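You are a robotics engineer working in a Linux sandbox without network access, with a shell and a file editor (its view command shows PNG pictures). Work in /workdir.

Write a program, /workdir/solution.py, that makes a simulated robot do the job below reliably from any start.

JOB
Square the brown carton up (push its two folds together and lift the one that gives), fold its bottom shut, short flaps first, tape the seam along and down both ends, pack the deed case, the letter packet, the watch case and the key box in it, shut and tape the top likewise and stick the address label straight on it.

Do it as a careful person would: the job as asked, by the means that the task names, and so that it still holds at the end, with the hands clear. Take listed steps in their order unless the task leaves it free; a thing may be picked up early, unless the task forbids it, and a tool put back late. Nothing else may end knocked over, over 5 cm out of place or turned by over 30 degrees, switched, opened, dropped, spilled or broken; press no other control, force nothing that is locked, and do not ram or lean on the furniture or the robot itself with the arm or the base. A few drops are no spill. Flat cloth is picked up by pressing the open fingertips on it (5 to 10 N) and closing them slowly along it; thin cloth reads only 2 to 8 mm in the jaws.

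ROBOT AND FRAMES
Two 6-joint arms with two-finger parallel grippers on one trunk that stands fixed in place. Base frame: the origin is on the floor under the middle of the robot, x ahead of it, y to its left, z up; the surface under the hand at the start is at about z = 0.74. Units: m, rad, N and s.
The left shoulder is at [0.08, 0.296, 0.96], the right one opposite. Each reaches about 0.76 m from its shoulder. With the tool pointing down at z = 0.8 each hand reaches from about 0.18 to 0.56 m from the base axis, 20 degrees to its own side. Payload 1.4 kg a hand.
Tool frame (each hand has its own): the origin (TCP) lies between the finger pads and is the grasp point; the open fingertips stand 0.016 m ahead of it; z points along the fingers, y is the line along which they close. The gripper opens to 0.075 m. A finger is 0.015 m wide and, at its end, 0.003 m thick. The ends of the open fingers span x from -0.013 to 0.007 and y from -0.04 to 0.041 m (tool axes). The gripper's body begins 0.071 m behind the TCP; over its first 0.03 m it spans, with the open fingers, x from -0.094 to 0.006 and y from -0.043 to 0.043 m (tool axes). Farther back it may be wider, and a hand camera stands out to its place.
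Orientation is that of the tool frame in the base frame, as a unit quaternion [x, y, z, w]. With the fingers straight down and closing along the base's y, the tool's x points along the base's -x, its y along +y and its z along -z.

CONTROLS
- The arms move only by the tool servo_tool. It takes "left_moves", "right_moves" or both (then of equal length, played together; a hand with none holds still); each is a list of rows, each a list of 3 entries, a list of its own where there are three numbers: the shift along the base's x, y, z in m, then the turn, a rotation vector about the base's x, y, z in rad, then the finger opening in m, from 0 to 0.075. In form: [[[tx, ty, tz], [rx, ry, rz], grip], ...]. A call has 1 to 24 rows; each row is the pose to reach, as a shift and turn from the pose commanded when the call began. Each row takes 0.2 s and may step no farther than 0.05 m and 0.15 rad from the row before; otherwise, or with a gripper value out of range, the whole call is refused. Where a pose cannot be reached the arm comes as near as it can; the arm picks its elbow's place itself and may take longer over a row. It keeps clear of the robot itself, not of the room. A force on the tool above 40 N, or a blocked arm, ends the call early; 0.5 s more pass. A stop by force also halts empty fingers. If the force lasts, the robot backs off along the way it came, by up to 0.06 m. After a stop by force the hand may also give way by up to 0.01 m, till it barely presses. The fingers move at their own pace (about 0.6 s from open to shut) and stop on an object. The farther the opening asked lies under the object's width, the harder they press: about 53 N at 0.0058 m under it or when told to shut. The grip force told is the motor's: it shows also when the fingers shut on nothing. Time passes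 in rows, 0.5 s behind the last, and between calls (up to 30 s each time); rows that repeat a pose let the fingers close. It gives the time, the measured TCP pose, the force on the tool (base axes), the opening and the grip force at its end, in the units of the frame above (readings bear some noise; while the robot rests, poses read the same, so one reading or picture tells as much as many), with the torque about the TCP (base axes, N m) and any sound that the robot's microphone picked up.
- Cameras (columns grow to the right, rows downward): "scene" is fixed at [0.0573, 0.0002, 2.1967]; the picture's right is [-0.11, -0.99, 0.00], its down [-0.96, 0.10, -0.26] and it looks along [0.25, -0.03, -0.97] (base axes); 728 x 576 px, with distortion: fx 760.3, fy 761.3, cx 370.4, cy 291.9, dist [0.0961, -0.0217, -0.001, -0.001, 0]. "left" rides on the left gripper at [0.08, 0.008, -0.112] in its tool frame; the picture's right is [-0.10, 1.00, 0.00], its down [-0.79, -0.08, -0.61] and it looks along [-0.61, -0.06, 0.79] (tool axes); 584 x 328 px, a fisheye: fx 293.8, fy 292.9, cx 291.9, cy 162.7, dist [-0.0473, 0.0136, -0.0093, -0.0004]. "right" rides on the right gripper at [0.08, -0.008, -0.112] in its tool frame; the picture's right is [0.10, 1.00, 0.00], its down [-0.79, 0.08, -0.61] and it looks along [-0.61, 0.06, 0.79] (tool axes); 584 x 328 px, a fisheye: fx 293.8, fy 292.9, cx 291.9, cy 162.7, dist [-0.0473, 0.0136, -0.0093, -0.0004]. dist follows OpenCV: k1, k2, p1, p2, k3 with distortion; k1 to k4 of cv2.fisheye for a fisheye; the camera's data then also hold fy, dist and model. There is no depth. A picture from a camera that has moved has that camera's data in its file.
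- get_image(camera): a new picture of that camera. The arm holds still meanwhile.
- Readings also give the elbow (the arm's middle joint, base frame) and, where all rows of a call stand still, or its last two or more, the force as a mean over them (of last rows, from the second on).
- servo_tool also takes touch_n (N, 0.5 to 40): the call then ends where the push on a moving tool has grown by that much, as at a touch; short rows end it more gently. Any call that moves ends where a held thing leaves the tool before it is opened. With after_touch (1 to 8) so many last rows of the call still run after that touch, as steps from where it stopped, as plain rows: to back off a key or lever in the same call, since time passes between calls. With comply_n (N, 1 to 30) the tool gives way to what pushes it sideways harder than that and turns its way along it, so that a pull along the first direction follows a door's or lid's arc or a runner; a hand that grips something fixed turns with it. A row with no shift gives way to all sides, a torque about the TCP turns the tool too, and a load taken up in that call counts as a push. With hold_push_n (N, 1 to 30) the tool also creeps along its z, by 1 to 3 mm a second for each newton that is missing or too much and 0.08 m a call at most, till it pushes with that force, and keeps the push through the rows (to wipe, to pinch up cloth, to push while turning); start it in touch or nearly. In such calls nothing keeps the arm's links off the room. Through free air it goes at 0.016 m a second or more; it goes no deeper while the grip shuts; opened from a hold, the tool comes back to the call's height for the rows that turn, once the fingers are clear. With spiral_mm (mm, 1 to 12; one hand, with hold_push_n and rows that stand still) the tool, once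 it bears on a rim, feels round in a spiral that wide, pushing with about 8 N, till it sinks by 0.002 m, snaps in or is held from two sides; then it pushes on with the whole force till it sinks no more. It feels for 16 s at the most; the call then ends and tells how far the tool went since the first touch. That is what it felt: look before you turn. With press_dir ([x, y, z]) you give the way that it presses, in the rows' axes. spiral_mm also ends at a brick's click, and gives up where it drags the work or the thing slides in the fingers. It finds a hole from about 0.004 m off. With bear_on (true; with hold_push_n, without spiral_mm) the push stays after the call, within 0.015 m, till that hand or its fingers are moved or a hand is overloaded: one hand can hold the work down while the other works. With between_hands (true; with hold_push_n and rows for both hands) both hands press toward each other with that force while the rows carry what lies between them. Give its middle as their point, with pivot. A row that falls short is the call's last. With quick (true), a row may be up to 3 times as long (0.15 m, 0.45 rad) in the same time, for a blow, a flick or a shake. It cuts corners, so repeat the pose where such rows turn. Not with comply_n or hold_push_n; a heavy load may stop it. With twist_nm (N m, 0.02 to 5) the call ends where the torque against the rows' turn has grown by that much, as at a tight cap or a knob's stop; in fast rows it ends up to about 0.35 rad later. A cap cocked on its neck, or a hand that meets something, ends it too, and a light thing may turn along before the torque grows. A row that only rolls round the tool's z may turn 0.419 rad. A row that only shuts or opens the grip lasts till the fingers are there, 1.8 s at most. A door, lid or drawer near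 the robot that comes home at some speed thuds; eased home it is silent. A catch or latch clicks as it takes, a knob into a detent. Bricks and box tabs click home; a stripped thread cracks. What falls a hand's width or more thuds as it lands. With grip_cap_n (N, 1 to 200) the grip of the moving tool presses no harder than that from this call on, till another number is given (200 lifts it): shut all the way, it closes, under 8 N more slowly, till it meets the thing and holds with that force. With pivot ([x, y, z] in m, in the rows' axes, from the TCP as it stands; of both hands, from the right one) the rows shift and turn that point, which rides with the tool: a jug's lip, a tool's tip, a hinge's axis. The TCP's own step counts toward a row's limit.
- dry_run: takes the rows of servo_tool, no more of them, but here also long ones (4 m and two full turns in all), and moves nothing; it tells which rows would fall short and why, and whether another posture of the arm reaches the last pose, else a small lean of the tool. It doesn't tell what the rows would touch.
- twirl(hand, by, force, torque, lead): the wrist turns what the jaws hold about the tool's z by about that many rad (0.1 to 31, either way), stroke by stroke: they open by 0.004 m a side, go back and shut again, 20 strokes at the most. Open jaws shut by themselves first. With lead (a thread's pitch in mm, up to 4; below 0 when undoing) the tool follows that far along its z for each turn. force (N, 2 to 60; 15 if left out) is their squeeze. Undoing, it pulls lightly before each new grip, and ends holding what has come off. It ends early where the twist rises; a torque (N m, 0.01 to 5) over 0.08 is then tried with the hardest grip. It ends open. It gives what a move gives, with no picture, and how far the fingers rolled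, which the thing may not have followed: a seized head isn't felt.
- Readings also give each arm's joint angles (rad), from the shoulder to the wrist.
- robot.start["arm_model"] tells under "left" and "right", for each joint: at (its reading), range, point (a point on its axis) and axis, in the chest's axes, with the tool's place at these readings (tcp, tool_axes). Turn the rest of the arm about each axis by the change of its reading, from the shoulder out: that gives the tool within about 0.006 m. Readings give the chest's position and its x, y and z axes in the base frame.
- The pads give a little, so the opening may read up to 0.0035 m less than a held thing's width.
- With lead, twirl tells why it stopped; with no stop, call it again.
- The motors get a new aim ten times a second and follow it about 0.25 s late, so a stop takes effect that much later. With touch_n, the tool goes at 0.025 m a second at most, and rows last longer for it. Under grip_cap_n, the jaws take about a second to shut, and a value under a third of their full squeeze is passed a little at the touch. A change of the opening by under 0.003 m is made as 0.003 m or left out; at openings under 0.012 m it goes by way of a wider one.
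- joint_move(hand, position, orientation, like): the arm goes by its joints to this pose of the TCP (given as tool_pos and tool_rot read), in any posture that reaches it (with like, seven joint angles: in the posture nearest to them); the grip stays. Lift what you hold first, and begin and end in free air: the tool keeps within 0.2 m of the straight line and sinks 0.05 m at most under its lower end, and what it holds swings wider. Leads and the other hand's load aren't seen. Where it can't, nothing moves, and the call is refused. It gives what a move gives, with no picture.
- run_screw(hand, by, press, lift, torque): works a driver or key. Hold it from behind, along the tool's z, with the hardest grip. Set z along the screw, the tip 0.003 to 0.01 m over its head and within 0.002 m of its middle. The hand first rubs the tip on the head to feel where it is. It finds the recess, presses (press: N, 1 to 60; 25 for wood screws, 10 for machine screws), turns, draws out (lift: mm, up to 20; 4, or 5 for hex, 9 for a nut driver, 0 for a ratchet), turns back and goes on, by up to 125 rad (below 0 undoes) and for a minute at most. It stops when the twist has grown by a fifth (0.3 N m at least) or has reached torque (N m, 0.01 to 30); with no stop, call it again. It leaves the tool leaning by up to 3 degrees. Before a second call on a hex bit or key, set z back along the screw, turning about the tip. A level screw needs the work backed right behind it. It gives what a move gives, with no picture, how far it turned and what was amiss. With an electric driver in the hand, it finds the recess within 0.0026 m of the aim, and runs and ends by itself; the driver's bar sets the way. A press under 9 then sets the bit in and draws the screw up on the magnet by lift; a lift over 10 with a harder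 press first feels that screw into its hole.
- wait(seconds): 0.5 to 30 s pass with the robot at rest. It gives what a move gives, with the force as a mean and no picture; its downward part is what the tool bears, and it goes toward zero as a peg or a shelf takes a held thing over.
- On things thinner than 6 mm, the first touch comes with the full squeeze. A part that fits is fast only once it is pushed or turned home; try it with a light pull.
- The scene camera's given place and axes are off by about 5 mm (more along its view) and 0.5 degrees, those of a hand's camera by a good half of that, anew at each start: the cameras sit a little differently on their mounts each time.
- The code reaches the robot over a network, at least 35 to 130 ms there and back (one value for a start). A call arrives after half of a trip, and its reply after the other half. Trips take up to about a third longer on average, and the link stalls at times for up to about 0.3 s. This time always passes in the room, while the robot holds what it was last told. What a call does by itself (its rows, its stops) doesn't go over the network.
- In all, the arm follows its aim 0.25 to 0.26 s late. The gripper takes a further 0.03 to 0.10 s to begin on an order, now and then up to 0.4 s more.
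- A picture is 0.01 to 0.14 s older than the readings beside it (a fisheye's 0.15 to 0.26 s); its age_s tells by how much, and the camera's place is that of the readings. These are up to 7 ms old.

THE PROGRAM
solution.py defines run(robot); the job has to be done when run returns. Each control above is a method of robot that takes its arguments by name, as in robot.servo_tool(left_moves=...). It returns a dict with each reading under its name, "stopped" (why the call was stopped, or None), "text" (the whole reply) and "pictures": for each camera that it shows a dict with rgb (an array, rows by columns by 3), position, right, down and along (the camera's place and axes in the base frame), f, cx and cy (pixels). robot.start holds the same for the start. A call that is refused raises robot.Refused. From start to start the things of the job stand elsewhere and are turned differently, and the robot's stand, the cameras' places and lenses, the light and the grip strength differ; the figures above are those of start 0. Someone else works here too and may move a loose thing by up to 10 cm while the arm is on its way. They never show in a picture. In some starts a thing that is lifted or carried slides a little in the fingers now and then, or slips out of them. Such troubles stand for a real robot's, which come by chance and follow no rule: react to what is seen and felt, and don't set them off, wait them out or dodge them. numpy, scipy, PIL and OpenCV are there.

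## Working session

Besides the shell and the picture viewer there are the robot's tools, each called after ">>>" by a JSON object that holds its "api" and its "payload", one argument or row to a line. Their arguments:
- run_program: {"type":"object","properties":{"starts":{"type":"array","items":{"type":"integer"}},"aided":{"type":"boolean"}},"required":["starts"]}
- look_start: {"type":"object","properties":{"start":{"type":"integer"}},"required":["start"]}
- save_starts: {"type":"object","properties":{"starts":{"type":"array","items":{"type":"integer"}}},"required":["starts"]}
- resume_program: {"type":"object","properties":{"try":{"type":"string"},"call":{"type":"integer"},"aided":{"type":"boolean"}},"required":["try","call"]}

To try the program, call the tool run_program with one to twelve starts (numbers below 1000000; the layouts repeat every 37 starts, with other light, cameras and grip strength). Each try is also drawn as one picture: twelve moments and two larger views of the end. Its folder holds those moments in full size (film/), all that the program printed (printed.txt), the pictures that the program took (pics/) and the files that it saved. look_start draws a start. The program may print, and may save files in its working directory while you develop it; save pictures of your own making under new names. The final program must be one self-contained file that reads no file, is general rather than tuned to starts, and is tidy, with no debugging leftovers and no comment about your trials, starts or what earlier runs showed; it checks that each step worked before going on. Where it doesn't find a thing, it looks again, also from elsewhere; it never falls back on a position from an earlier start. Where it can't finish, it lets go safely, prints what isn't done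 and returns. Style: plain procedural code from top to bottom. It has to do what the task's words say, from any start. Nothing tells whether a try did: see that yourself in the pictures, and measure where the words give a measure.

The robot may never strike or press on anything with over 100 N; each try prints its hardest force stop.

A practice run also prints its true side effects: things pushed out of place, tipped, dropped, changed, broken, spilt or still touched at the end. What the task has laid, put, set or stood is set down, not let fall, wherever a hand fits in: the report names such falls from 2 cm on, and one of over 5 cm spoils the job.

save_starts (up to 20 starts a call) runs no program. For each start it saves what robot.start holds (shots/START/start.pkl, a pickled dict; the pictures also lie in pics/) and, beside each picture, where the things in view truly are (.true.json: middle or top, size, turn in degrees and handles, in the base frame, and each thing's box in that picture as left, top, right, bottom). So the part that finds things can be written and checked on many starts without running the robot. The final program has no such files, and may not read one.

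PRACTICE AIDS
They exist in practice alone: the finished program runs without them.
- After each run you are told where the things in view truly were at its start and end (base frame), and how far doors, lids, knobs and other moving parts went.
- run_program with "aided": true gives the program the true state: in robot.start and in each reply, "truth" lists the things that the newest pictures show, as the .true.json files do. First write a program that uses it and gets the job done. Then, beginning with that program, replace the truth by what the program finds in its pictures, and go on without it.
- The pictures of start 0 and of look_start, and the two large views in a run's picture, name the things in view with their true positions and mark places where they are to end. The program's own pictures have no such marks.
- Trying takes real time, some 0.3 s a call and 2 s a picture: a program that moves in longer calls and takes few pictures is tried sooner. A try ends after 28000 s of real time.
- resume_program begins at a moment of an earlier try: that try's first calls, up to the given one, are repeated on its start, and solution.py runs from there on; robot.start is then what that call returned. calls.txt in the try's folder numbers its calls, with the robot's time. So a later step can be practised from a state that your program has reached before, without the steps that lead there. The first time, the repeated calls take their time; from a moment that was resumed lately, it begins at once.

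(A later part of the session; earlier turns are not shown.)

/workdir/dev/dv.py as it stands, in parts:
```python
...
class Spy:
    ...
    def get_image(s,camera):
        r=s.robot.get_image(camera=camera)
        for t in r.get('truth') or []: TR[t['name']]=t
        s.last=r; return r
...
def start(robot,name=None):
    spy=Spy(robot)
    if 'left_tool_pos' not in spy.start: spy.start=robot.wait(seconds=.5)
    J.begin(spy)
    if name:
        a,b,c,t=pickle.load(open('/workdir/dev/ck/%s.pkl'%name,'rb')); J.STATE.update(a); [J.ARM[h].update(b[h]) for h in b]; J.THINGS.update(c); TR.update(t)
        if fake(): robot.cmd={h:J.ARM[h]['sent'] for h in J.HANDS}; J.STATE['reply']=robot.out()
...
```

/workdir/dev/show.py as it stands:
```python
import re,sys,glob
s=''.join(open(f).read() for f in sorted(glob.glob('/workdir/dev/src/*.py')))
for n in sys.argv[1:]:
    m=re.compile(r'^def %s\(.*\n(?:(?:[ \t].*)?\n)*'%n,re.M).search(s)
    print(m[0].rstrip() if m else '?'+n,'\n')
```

View /workdir/v/a211.png

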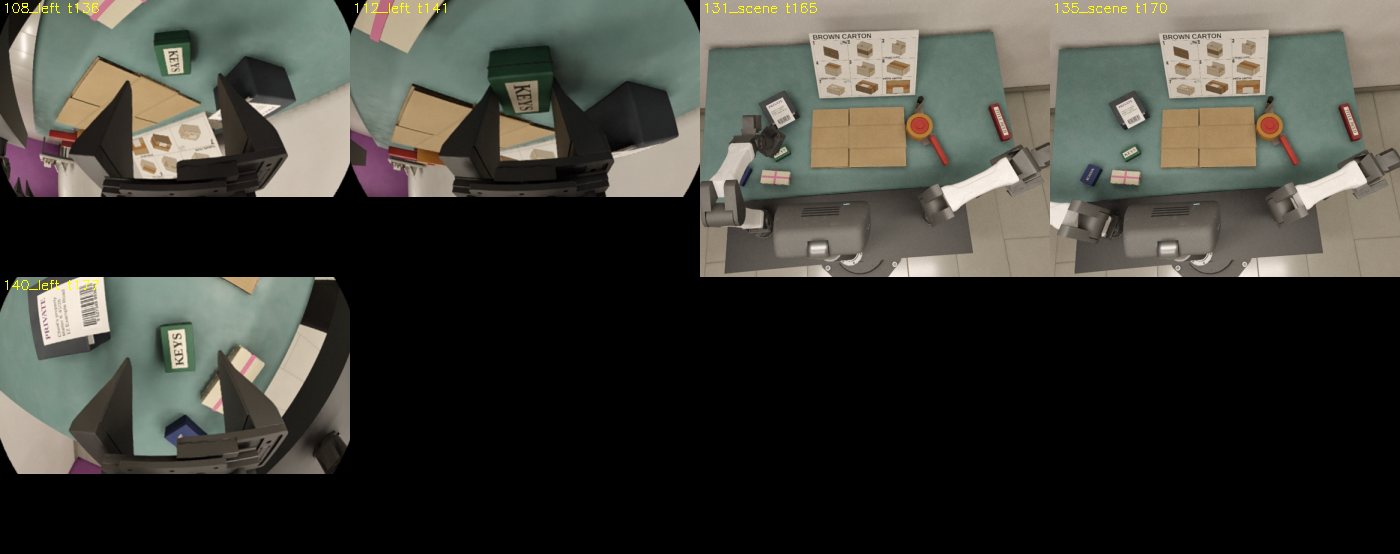

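View /workdir/v/a.png

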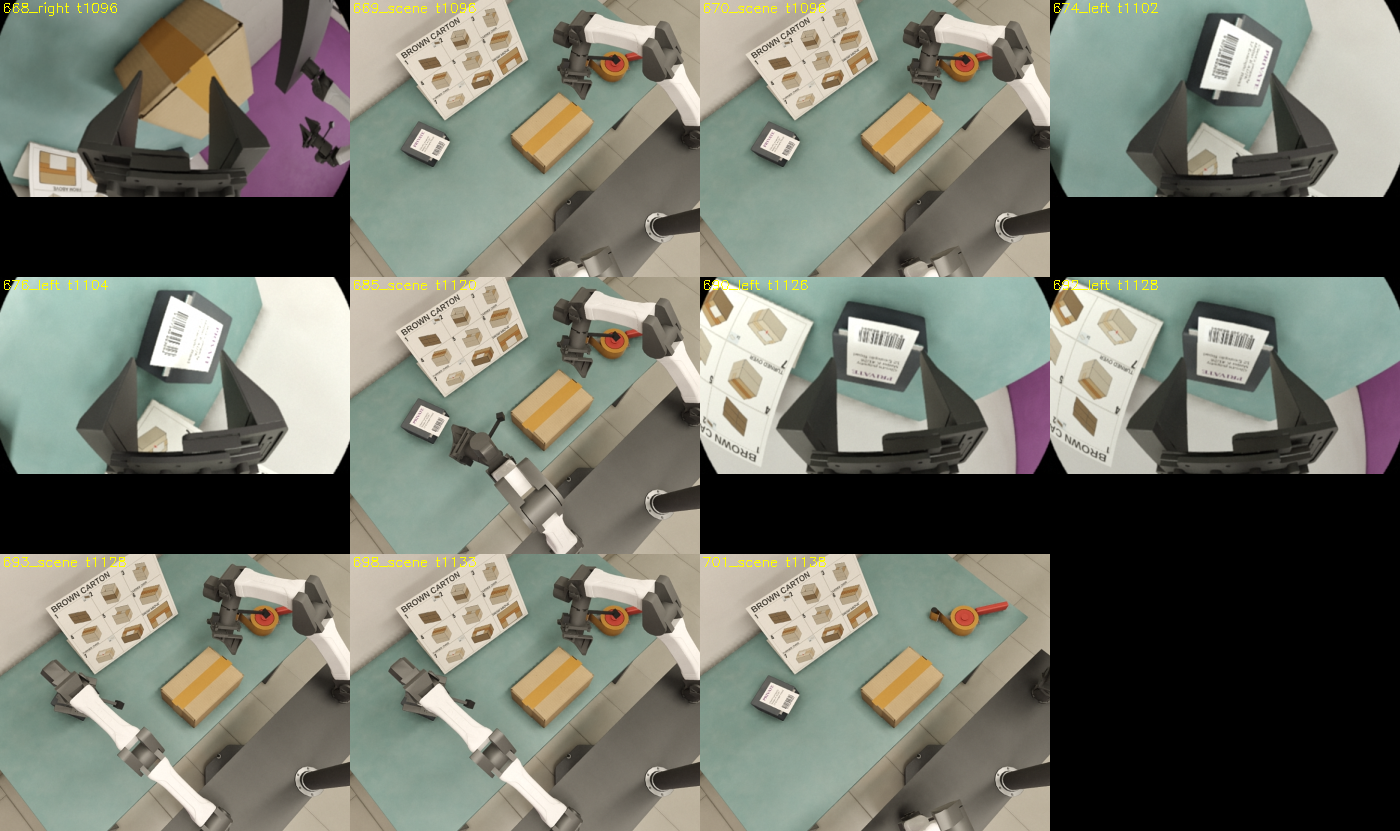

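```bash
cd /workdir; awk '$1>=110 && $1<=150' runs/173_start211/calls.txt | cut -c1-170; echo; awk '$1>=674 && $1<=692' runs/173_start209/calls.txt | cut -c1-170; python3 dev/show.py put_aside persist withdraw take_good; grep -n '"fit"' solution.py
```

```text
110 164.6 s servo_tool
111 164.7 s get_image
112 168.5 s servo_tool
113 169.3 s joint_move
114 170.1 s joint_move
115 170.2 s get_image
116 171.7 s servo_tool
117 172.9 s servo_tool
118 175.8 s servo_tool
119 176.8 s wait
120 176.9 s get_image
121 178.3 s servo_tool
122 179.8 s servo_tool
123 181.9 s wait
124 182.9 s servo_tool
125 184.9 s servo_tool
126 185.7 s servo_tool
127 187.1 s servo_tool
128 187.2 s get_image
129 189.0 s servo_tool
130 189.8 s joint_move
131 190.6 s servo_tool
132 195.9 s servo_tool
133 196.8 s joint_move
134 197.9 s wait
135 198.0 s get_image
136 199.3 s servo_tool
137 200.7 s servo_tool
138 203.1 s servo_tool
139 203.2 s get_image
140 204.5 s servo_tool
141 205.8 s servo_tool
142 206.6 s servo_tool
143 208.8 s servo_tool
144 209.8 s servo_tool
145 211.4 s servo_tool
146 215.4 s servo_tool
147 215.5 s get_image
148 216.8 s servo_tool
149 220.0 s servo_tool
150 221.1 s wait

674 1150.4 s servo_tool
675 1152.8 s servo_tool
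676 1153.8 s servo_tool
677 1157.0 s servo_tool
678 1160.0 s servo_tool
679 1163.4 s servo_tool
680 1166.6 s servo_tool
681 1167.7 s wait
682 1167.8 s get_image
683 1167.9 s get_image
684 1168.9 s servo_tool
685 1173.7 s servo_tool
686 1177.5 s servo_tool
687 1179.3 s servo_tool
688 1180.7 s servo_tool
689 1181.9 s servo_tool
690 1184.1 s servo_tool
691 1185.3 s servo_tool
692 1188.9 s servo_tool
def put_aside(name, least_room=0.005):
    """Carries one of the goods to a free spot and leaves it lying flat there. Tells whether there was a way."""
    lay_goods_down()
    for strokes in range(4):
        locate(name)
        choices = best_grips(name)
        if choices[0][0] > 0.007 or strokes == 3 or not draw_near(name):
            break
    for end in free_spots(name) if choices[0][0] > least_room else []:
        for (_, hand, grip), lean in itertools.product(choices, [0] if lies_flat(name) else [0.8, -0.8]):
            if picking_room(name, end, hand, plain(grip, lean)) > 0.008 - 0.01 * abs(lean):
                take_good(hand, name, grip)
                put_on_table(hand, name, end, plain(grip, lean))
                STATE["size", name] = GOODS[name][0]
                return True
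    return False 

def persist(step, *arguments, free=HANDS, tries=4):
    """Runs a step, and after a trouble runs it again from its beginning."""
    for _ in range(tries - 1):
        try:
            return step(*arguments)
        except Trouble as trouble:
            print("At %.0f s: trying again, because %s." % (STATE["reply"]["time_s"], trouble))
            withdraw(free)
    return step(*arguments) 

def withdraw(hands):
    """Bends elbows that have gone straight, and takes empty hands off the work, back along their fingers."""
    pause(1.5)
    for hand in hands:
        q = read_joints(hand)
        if q[2] < 0.3:
            send_joints(hand, chain(hand, q + (0.65 - q[2]) * np.array([0, -0.7, 1, -0.3, 0, 0]))[:2])
            ARM[hand]["aim"] = true_pose(hand)
        if len(ARM[hand]["held balls"]) and opening_of(hand) > 0.012:
            continue
        carry_nothing(hand)
        pose = ARM[hand]["aim"] = true_pose(hand)
        set_opening([hand], min(OPEN, opening_of(hand) + 0.02), grip_cap_n=200)
        ends = [shifted(pose, length * unit(0.5 * Z - pose[1] @ Z)) for length in (0.1, 0.06, 0.03)]
        for end in [end for end in ends if reach_margin(hand, end) > 0 and gaps(hand, end)[1] > 0][:1]:
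            move({hand: [end]}, 0.015) 

def take_good(hand, name, grip):
    park([other_hand(hand)])
    set_opening([hand], OPEN)
    travel({hand: picking_poses(name, spot_of(name), grip)[0]})
    expect(hand, name)
    poses, width = picking_poses(name, spot_of(name), grip), size_of(name)[1]
    move({hand: poses[1:2]}, 0.02, jaws={hand: opening_for(name, grip)})
    move({hand: poses[2:]}, 0.015)
    set_opening([hand], 0, grip_cap_n=20)
    if opening_of(hand) > width + 0.003:
        pause(1.5)
    if not (width - 0.005 < opening_of(hand) < skewed_width(name, grip) + 0.005 and gripped_as_meant(hand, name, grip)):
        if any(grip[3:]):
            STATE["missed skews"].append((name, *grip[3:]))
        raise Trouble("the %s is not rightly between the fingers" % name)
    carry_good(hand, name, grip)
    move({hand: poses[1:2]}, 0.02) 
```

```bash
cd /workdir; cat dev/src/i_label.py; python3 dev/show.py send travel
```

```text
# ---------------------------------------------------------------- the label

LABEL_OFF_SEAM = 0.033
ROUND_LABEL = 0.042
# The carton's walls spring back a little out of square, so its long edges lie askew by this much.
SKEW = -0.023


def on_label(spot, height, grip, back=0.0, dip=0.0):
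    """The tool's pose round the label's free end; grip is (swung to the side, tilted down, side of the camera)."""
    swing, tilt, side = grip
    axes = yawed(spot[2] + swing) @ rot([0, tilt + dip, 0]) @ axes_from(X, side * Y)
    point = placed(np.array([0.016 - LABEL[0] / 2, -0.022 * np.sin(swing), height]), spot)
    return tip_pose(point - back * axes[:, 2], axes)


def label_spot(carton):
    """Where the label belongs: lengthwise on the far long flap."""
    turn = wrap(carton[2], np.pi)
    return np.array([*placed(LABEL_OFF_SEAM * X, [*carton[:2], turn])[:2], turn + SKEW - np.pi / 2])


def label_poses(grip, carton):
    """The left hand's poses at the feeder and over the carton."""
    feeder, height = spot_of("feeder"), FEEDER[2] + 0.004
    stages = (0, 0.05, 0), (0, 0, 0), (0.008, 0, 0), (0.03, 0, -0.1), (0.06, 0, -0.2), (0.12, 0, -0.25)
    taking = [on_label(feeder, height + up, grip, back, dip) for up, back, dip in stages]
    laying = [on_label(label_spot(carton), BOTH_ENDS_SHUT + up, grip, 0, -0.05) for up in (0.08, 0.008, 0.013)]
    return taking, laying


def pressing(along, force=0.0, above=0.0):
    """The right fingertips side by side on the label."""
    middle, axes = top_of(BOTH_ENDS_SHUT)
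    tool = rot(0.3 * rotvec(axes)) @ axes_from(0.6 * Y - 0.8 * Z, -Y)
    return tip_pose(middle + axes @ [LABEL_OFF_SEAM, along, above + 0.002], tool, -force * Z)


def label_choice():
    """The left hand's grip on the label, and the carton's spot, that leave most room."""
    def score(choice):
        (taking, laying), carton = label_poses(*choice), box_round(tube(BOTH_ENDS_SHUT), choice[1])
        free = min(box_gap(*arm_balls("left", pose, ROUND_LABEL), carton) for pose in taking)
        free = min(0.02, free, room("left", taking + laying, 0.03, ["feeder", "carton"]))
        return free - 0.03 * apart(choice[1], work)

    work = STATE["work spot"]
    grips = [(swing, tilt, side) for tilt in (0.4, 0.5) for swing in (0, 0.4, -0.4) for side in (-1, 1)]
    spots = [work + [0, y, turn] for y in (0, -0.05, -0.1) for turn in (0, 0.7)]
    return max(itertools.product(grips, spots), key=score)


def label_in_hand():
    pause()
    view, tool = look("left"), true_pose("left")
    return mask_of(view, "white")[near(view, view["rays"], tool[0] + tool[1] @ [0, 0, 0.05], 0.03)].mean() > 0.03


def pinch_label(grip):
    """Shuts the jaws on the label's free end, and less far in if they catch the feeder's edge with it."""
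    for _ in range(3):
        taking, _ = label_poses(grip, spot_of("carton"))
        move({"left": taking[1:2]}, 0.006)
        set_opening(["left"], 0)
        if opening_of("left") < 0.002:
            return move({"left": taking[2:]}, 0.005)
        set_opening(["left"], ROUND_LABEL)
        THINGS["feeder"]["spot"][:2] = placed(-0.007 * X, spot_of("feeder"))[:2]
    raise Trouble("the jaws catch the feeder")


def take_label(grip):
    locate("feeder")
    eyes = [placed(np.array([back, 0, 0.22]), spot_of("feeder")) for back in (-0.17, -0.22, -0.27, -0.12)]
    set_opening(["left"], OPEN)
    if look_from("left", eyes, placed(FEEDER * Z - 0.02 * X, spot_of("feeder"))):
        expect("left", "feeder")
    taking, laying = label_poses(grip, spot_of("carton"))
    set_opening(["left"], ROUND_LABEL)
    travel({"left": taking[0]})
    pinch_label(grip)
    travel({"left": laying[0]}, 0.6)
    if not label_in_hand():
        raise Trouble("the label is not between the fingers")


def stick_label():
    grip, stand = label_choice()
    persist(turn_to, stand + round(spot_of("carton")[2] / np.pi) * np.pi * Z, BOTH_ENDS_SHUT)
    persist(take_label, grip)
    locate_carton(tube(BOTH_ENDS_SHUT), free=["right"])
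    _, laying = label_poses(grip, spot_of("carton"))
    set_opening(["right"], 0.045)
    travel({"right": pressing(-0.1, 0, 0.06)})
    move({"left": laying[:2]}, 0.005)
    move({"right": [pressing(-0.03, 0, 0.01)]}, 0.015)
    move({"right": [pressing(-0.03), pressing(-0.03, 6)]}, 0.004)
    move({"left": laying[2:]}, 0.002, jaws={"left": 0.01})
    back = -unit(laying[2][1] @ Z * [1, 1, 0])
    move({"left": [shifted(laying[2], 0.03 * back)]}, 0.004)
    move({"left": [shifted(laying[2], 0.06 * back + 0.06 * Z)]})
    park(["left"])
    move({"right": [pressing(along, force, above) for along in (-0.03, -0.01, 0.01, 0.03, 0.048, -0.048)
                    for force, above in ((0, 0.006), (0, 0), (6, 0), (12, 0), (12, 0), (0, 0), (0, 0.006))]}, 0.01)
    move({"right": [pressing(-0.1, 0, 0.08)]})
    park()
    locate_carton(tube(BOTH_ENDS_SHUT))
    middle, axes = top_of(BOTH_ENDS_SHUT)
    if share_of(look("scene"), "white", middle + LABEL_OFF_SEAM * axes @ X, axes, (0.025, 0.04)) < 0.35:
        raise Trouble("the label does not lie on the carton")
def send(rows, options):
    """One call of the servo with rows (position, axes, opening). Tells how many of them are done."""
    moves, count = {}, len(next(iter(rows.values())))
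    for hand in rows:
        place, axes = ARM[hand]["sent"]
        moves[hand + "_moves"] = [[(row[0] - place).tolist(), rotvec(row[1] @ axes.T).tolist(), float(row[2])]
                                  for row in rows[hand]]
    reply = STATE["reply"] = STATE["robot"].servo_tool(**moves, **options)
    STATE["tape heard"] = STATE.get("tape heard") or "heard: rip" in reply["text"]
    short = re.search(r"(?P<hand>left|right) hand out of reach\D*(?P<row>\d+)", reply["text"])
    stop = re.search(r"row (?P<row>\d+) \((?P<hand>left|right)", reply["stopped"] or "")
    count = int((stop or short)["row"]) if stop or short else count
    for hand in rows:
        ARM[hand].update(sent=rows[hand][count - 1][:2], opening=rows[hand][count - 1][2], aim=true_pose(hand))
        ARM[hand]["in step"] &= not short
    for hand in HANDS if reply["stopped"] else []:
        ARM[hand].update({"sent": read_pose(hand), "in step": False})
    if stop and "left the tool" in reply["stopped"]:
        if ARM[stop["hand"]]["opening"] < 0.002:
            raise Trouble("a thing has slipped out of the %s hand" % stop["hand"])
        return count - 1
    if reply["stopped"] or short:
        raise Trouble(reply["stopped"] or "the %s arm fell short" % short["hand"])
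    return count 

def travel(goals, pace=1.0):
    """Takes hands through free air to poses: at once where that is safe, else one after the other."""
    for order in (list(goals), list(goals)[::-1]):
        balls, paths = {hand: balls_now(hand) for hand in HANDS}, {}
        for hand in order:
            paths[hand] = route(hand, goals[hand], balls[other_hand(hand)], pace)
            balls[hand] = arm_balls(hand, goals[hand], ARM[hand]["opening"])
        if all(paths.values()):
            break
    else:
        raise Trouble("there is no free way for the arm")
    at_once = len(paths) == 2 and all(
        arms_gap(*(arm_balls(hand, path[min(i, len(path) - 1)], OPEN) for hand, path in paths.items())) > 0.03
        for i in range(max(map(len, paths.values()))))
    for group in [paths] if at_once else [{hand: path} for hand, path in paths.items()]:
        play(group)
    for hand in goals:
        if not ARM[hand]["in step"] or np.linalg.norm(true_pose(hand)[0] - goals[hand][0]) > 0.01:
            with contextlib.suppress(STATE["robot"].Refused):
                send_joints(hand, ARM[hand]["sent"]) 
```

```bash
cd /workdir; awk '$2>=139 && $2<=166' runs/173_start211/calls.txt | cut -c1-170 | paste - - - -; echo; awk '$2>=1101 && $2<=1122' runs/173_start209/calls.txt | cut -c1-170| paste - - - -; python3 dev/show.py lay_goods_down put_on_table picking_poses; grep -n 'STATE\["fit"\]' solution.py; ls runs/173_start211/pics | sed -n 1,400p | awk -F_ '$1>=108 && $1<=145' | tr '\n' ' '
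```

```text
94 140.9 s servo_tool	95 141.0 s get_image	96 142.4 s servo_tool	97 144.1 s servo_tool
98 144.9 s servo_tool	99 147.2 s servo_tool	100 149.3 s wait	101 150.6 s servo_tool
102 152.2 s servo_tool	103 154.0 s servo_tool	104 154.8 s joint_move	105 155.6 s servo_tool
106 158.3 s servo_tool	107 160.5 s wait	108 161.3 s servo_tool	109 163.3 s servo_tool
110 164.6 s servo_tool	111 164.7 s get_image		

637 1101.3 s servo_tool	638 1102.4 s wait	639 1102.5 s get_image	640 1103.6 s wait
641 1103.7 s get_image	642 1104.7 s servo_tool	643 1110.1 s servo_tool	644 1112.5 s servo_tool
645 1113.8 s servo_tool	646 1115.9 s wait	647 1116.9 s servo_tool	648 1118.9 s servo_tool
649 1119.7 s servo_tool	650 1119.8 s get_image	651 1121.0 s servo_tool	
def lay_goods_down():
    """Puts goods that are in the hands back where they were taken from."""
    for hand in HANDS:
        if ARM[hand]["good"]:
            put_on_table(hand, *ARM[hand]["good"]) 

def put_on_table(hand, name, spot, grip):
    poses = [shifted(pose, 0.001 * Z) for pose in picking_poses(name, spot, grip)[1:]]
    travel({hand: poses[0]}, 0.7)
    put_good(hand, name, poses, 0.012 + 0.05 * abs(grip[4]))
    note(name, spot, standing(size_of(name))) 

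def picking_poses(name, spot, grip):
    """From where the hand's camera sees one of the goods whole, down to the grip."""
    place, axes, _ = pose = on_good(name, spot, grip)
    return [shifted(pose, axes @ [0.03, 0, -0.08] + 0.025 * Z), shifted(pose, 0.03 * (Z - axes @ Z)), pose] 

108_left.json 108_left.png 112_left.json 112_left.png 131_scene.json 131_scene.png 135_scene.json 135_scene.png 140_left.json 140_left.png 
```

```bash
cd /workdir; cat > solution.py <<'EOF'
def run(robot):
    print(robot.start['text'][:900])
    for c in ('left','scene'):
        r=robot.get_image(camera=c)
        print([(t['name'],t.get('centre'),t.get('tilt')) for t in r.get('truth') or [] if t['name'] in('key box','label feeder','letter packet')])
EOF
```

```text
(no output)
```

>>> {"api": "resume_program", "payload": {
  "try": "173_start211",
  "call": 122,
  "aided": true
}}

```text
start 211: the program ran to its end; ended at 180 s after 2 calls; force stops 2, the hardest at 53 N; side effects: none; picture: runs/174_start211/film.png
truly, at the start (base frame, m): brown carton middle [0.422, 0.031, 0.742], turned -93.0 degrees; deed case middle [0.414, -0.559, 0.758], turned 124.0 degrees; brown carton inside top [0.378, 0.033, 0.823], turned -93.0 degrees; letter packet middle [0.23, 0.196, 0.752], turned 82.0 degrees; watch case middle [0.288, 0.43, 0.756], turned 153.0 degrees; key box middle [0.381, 0.237, 0.753], turned -42.0 degrees; address label middle [0.523, 0.262, 0.815], turned -64.0 degrees; brown carton left bottom flap middle [0.337, 0.076, 0.748], turned to 0.0 degrees (shut 90.0, open 0.0); brown carton left wall middle [0.424, 0.071, 0.748], turned to 2.0 degrees (shut 90.0, open 0.0); brown carton front bottom flap middle [0.331, 0.036, 0.742],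 turned to 0.0 degrees (shut 90.0, open 0.0); brown carton back bottom flap middle [0.322, -0.124, 0.751], turned to 0.0 degrees (shut 90.0, open 0.0); label feeder middle [0.547, 0.274, 0.777], turned -64.0 degrees; brown carton left top flap middle [0.512, 0.066, 0.748], turned to 0.0 degrees (shut 90.0, open 0.0); brown carton back wall middle [0.413, -0.129, 0.751], turned to 178.0 degrees (shut 90.0, open 0.0); brown carton front top flap middle [0.513, 0.026, 0.742], turned to 0.0 degrees (shut 90.0, open 0.0); brown carton back top flap middle [0.505, -0.134, 0.751], turned to 0.0 degrees (shut 90.0, open 0.0)
truly, at the end (base frame, m): brown carton middle [0.422, 0.031, 0.742], turned -93.0 degrees; deed case middle [0.435, -0.649, 0.758], turned -170.0 degrees; brown carton inside top [0.378, 0.033, 0.823], turned -93.0 degrees; letter packet middle [0.267, 0.295, 0.752], turned 82.0 degrees; watch case middle [0.288, 0.43, 0.756], turned 153.0 degrees; key box middle [0.34, 0.217, 0.753], turned -60.0 degrees; address label middle [0.523, 0.262, 0.815], turned -64.0 degrees; label feeder middle [0.547, 0.274, 0.777], turned -64.0 degrees; brown carton left bottom flap middle [0.337, 0.076, 0.748], turned to 0.0 degrees (shut 90.0, open 0.0); brown carton left wall middle [0.424, 0.071, 0.748], turned to 2.0 degrees (shut 90.0, open 0.0); brown carton front bottom flap middle [0.331, 0.036, 0.742], turned to 0.0 degrees (shut 90.0, open 0.0); brown carton left top flap middle [0.512, 0.066, 0.748], turned to 0.0 degrees (shut 90.0, open 0.0); brown carton front top flap middle [0.513, 0.026, 0.742], turned to 0.0 degrees (shut 90.0, open 0.0); brown carton back bottom flap middle [0.322, -0.124, 0.751], turned to 0.0 degrees (shut 90.0, open 0.0); brown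 carton back wall middle [0.413, -0.129, 0.751], turned to 178.0 degrees (shut 90.0, open 0.0); red tape gun middle [0.404, -0.329, 0.769], turned 21.0 degrees
truly, parts that move: brown carton left bottom flap turns from 90 (shut) to 0 (open) degrees: 0 at the start, 0 to 0 on the way, 0 at the end; brown carton left wall turns from 90 (shut) to 0 (open) degrees: 2 at the start, 2 to 2 on the way, 2 at the end; brown carton front bottom flap turns from 90 (shut) to 0 (open) degrees: 0 at the start, 0 to 0 on the way, 0 at the end; brown carton back bottom flap turns from 90 (shut) to 0 (open) degrees: 0 at the start, 0 to 0 on the way, 0 at the end; brown carton left top flap turns from 90 (shut) to 0 (open) degrees: 0 at the start, 0 to 0 on the way, 0 at the end; brown carton back wall turns from 90 (shut) to 0 (open) degrees: 178 at the start, 178 to 178 on the way, 178 at the end; brown carton front top flap turns from 90 (shut) to 0 (open) degrees: 0 at the start, 0 to 0 on the way, 0 at the end; brown carton back top flap turns from 90 (shut) to 0 (open) degrees: 0 at the start, 0 to 0 on the way, 0 at the end
time_s: 179.8
left_tool_pos: [0.3717, 0.2832, 0.7829]
left_tool_rot: [0.856, -0.498, 0.121, 0.062]
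left_force: [0.4, -0.2, 0.3]
left_ft_torque: [-0.03, -0.02, 0.02]
left_gripper_width: 0.0654
left_gripper_force: 0.1
left_joint angles: [-0.213, 0.365, 0.0, 2.374, 0.305, 1.316, 1.887]
left_elbow: [0.171, 0.324, 1.207]
right_tool_pos: [0.145, -0.5018, 1.0119]
right_tool_rot: [0.53, 0.84, -0.072, 0.094]
right_force: [-0.3, -0.5, 0.1]
right_ft_torque: [-0.02, -0.02, 0.04]
right_gripper_width: 0.075
right_gripper_force: 0.0
right_joint angles: [-1.154, -0.244, 0.0, 1.897, 1.251, 1.587, -0.031]
right_elbow: [0.0419, -0.26, 1.216]
left joints allow a turn about the tool's z of: [4.189, 0.0]
chest position: [0.0, -0.0001, 0.96]
chest axes: [[1.0, 0.0, 0.0], [0.0, 1.0, 0.0], [0.0, 0.0, 1.0]]
stops so far: 2, the hardest at 53 N
stopped in row 4 (left hand): the force on the tool passed its limit a
[('letter packet', [0.267, 0.295, 0.752], 0), ('key box', [0.34, 0.217, 0.753], 0), ('label feeder', [0.547, 0.274, 0.777], 0)]
[('letter packet', [0.267, 0.295, 0.752], 0), ('key box', [0.34, 0.217, 0.753], 0), ('label feeder', [0.547, 0.274, 0.777], 0)]
```

```bash
cd /workdir; cp /tmp/solution_173.py solution.py
```

```text
(no output)
```

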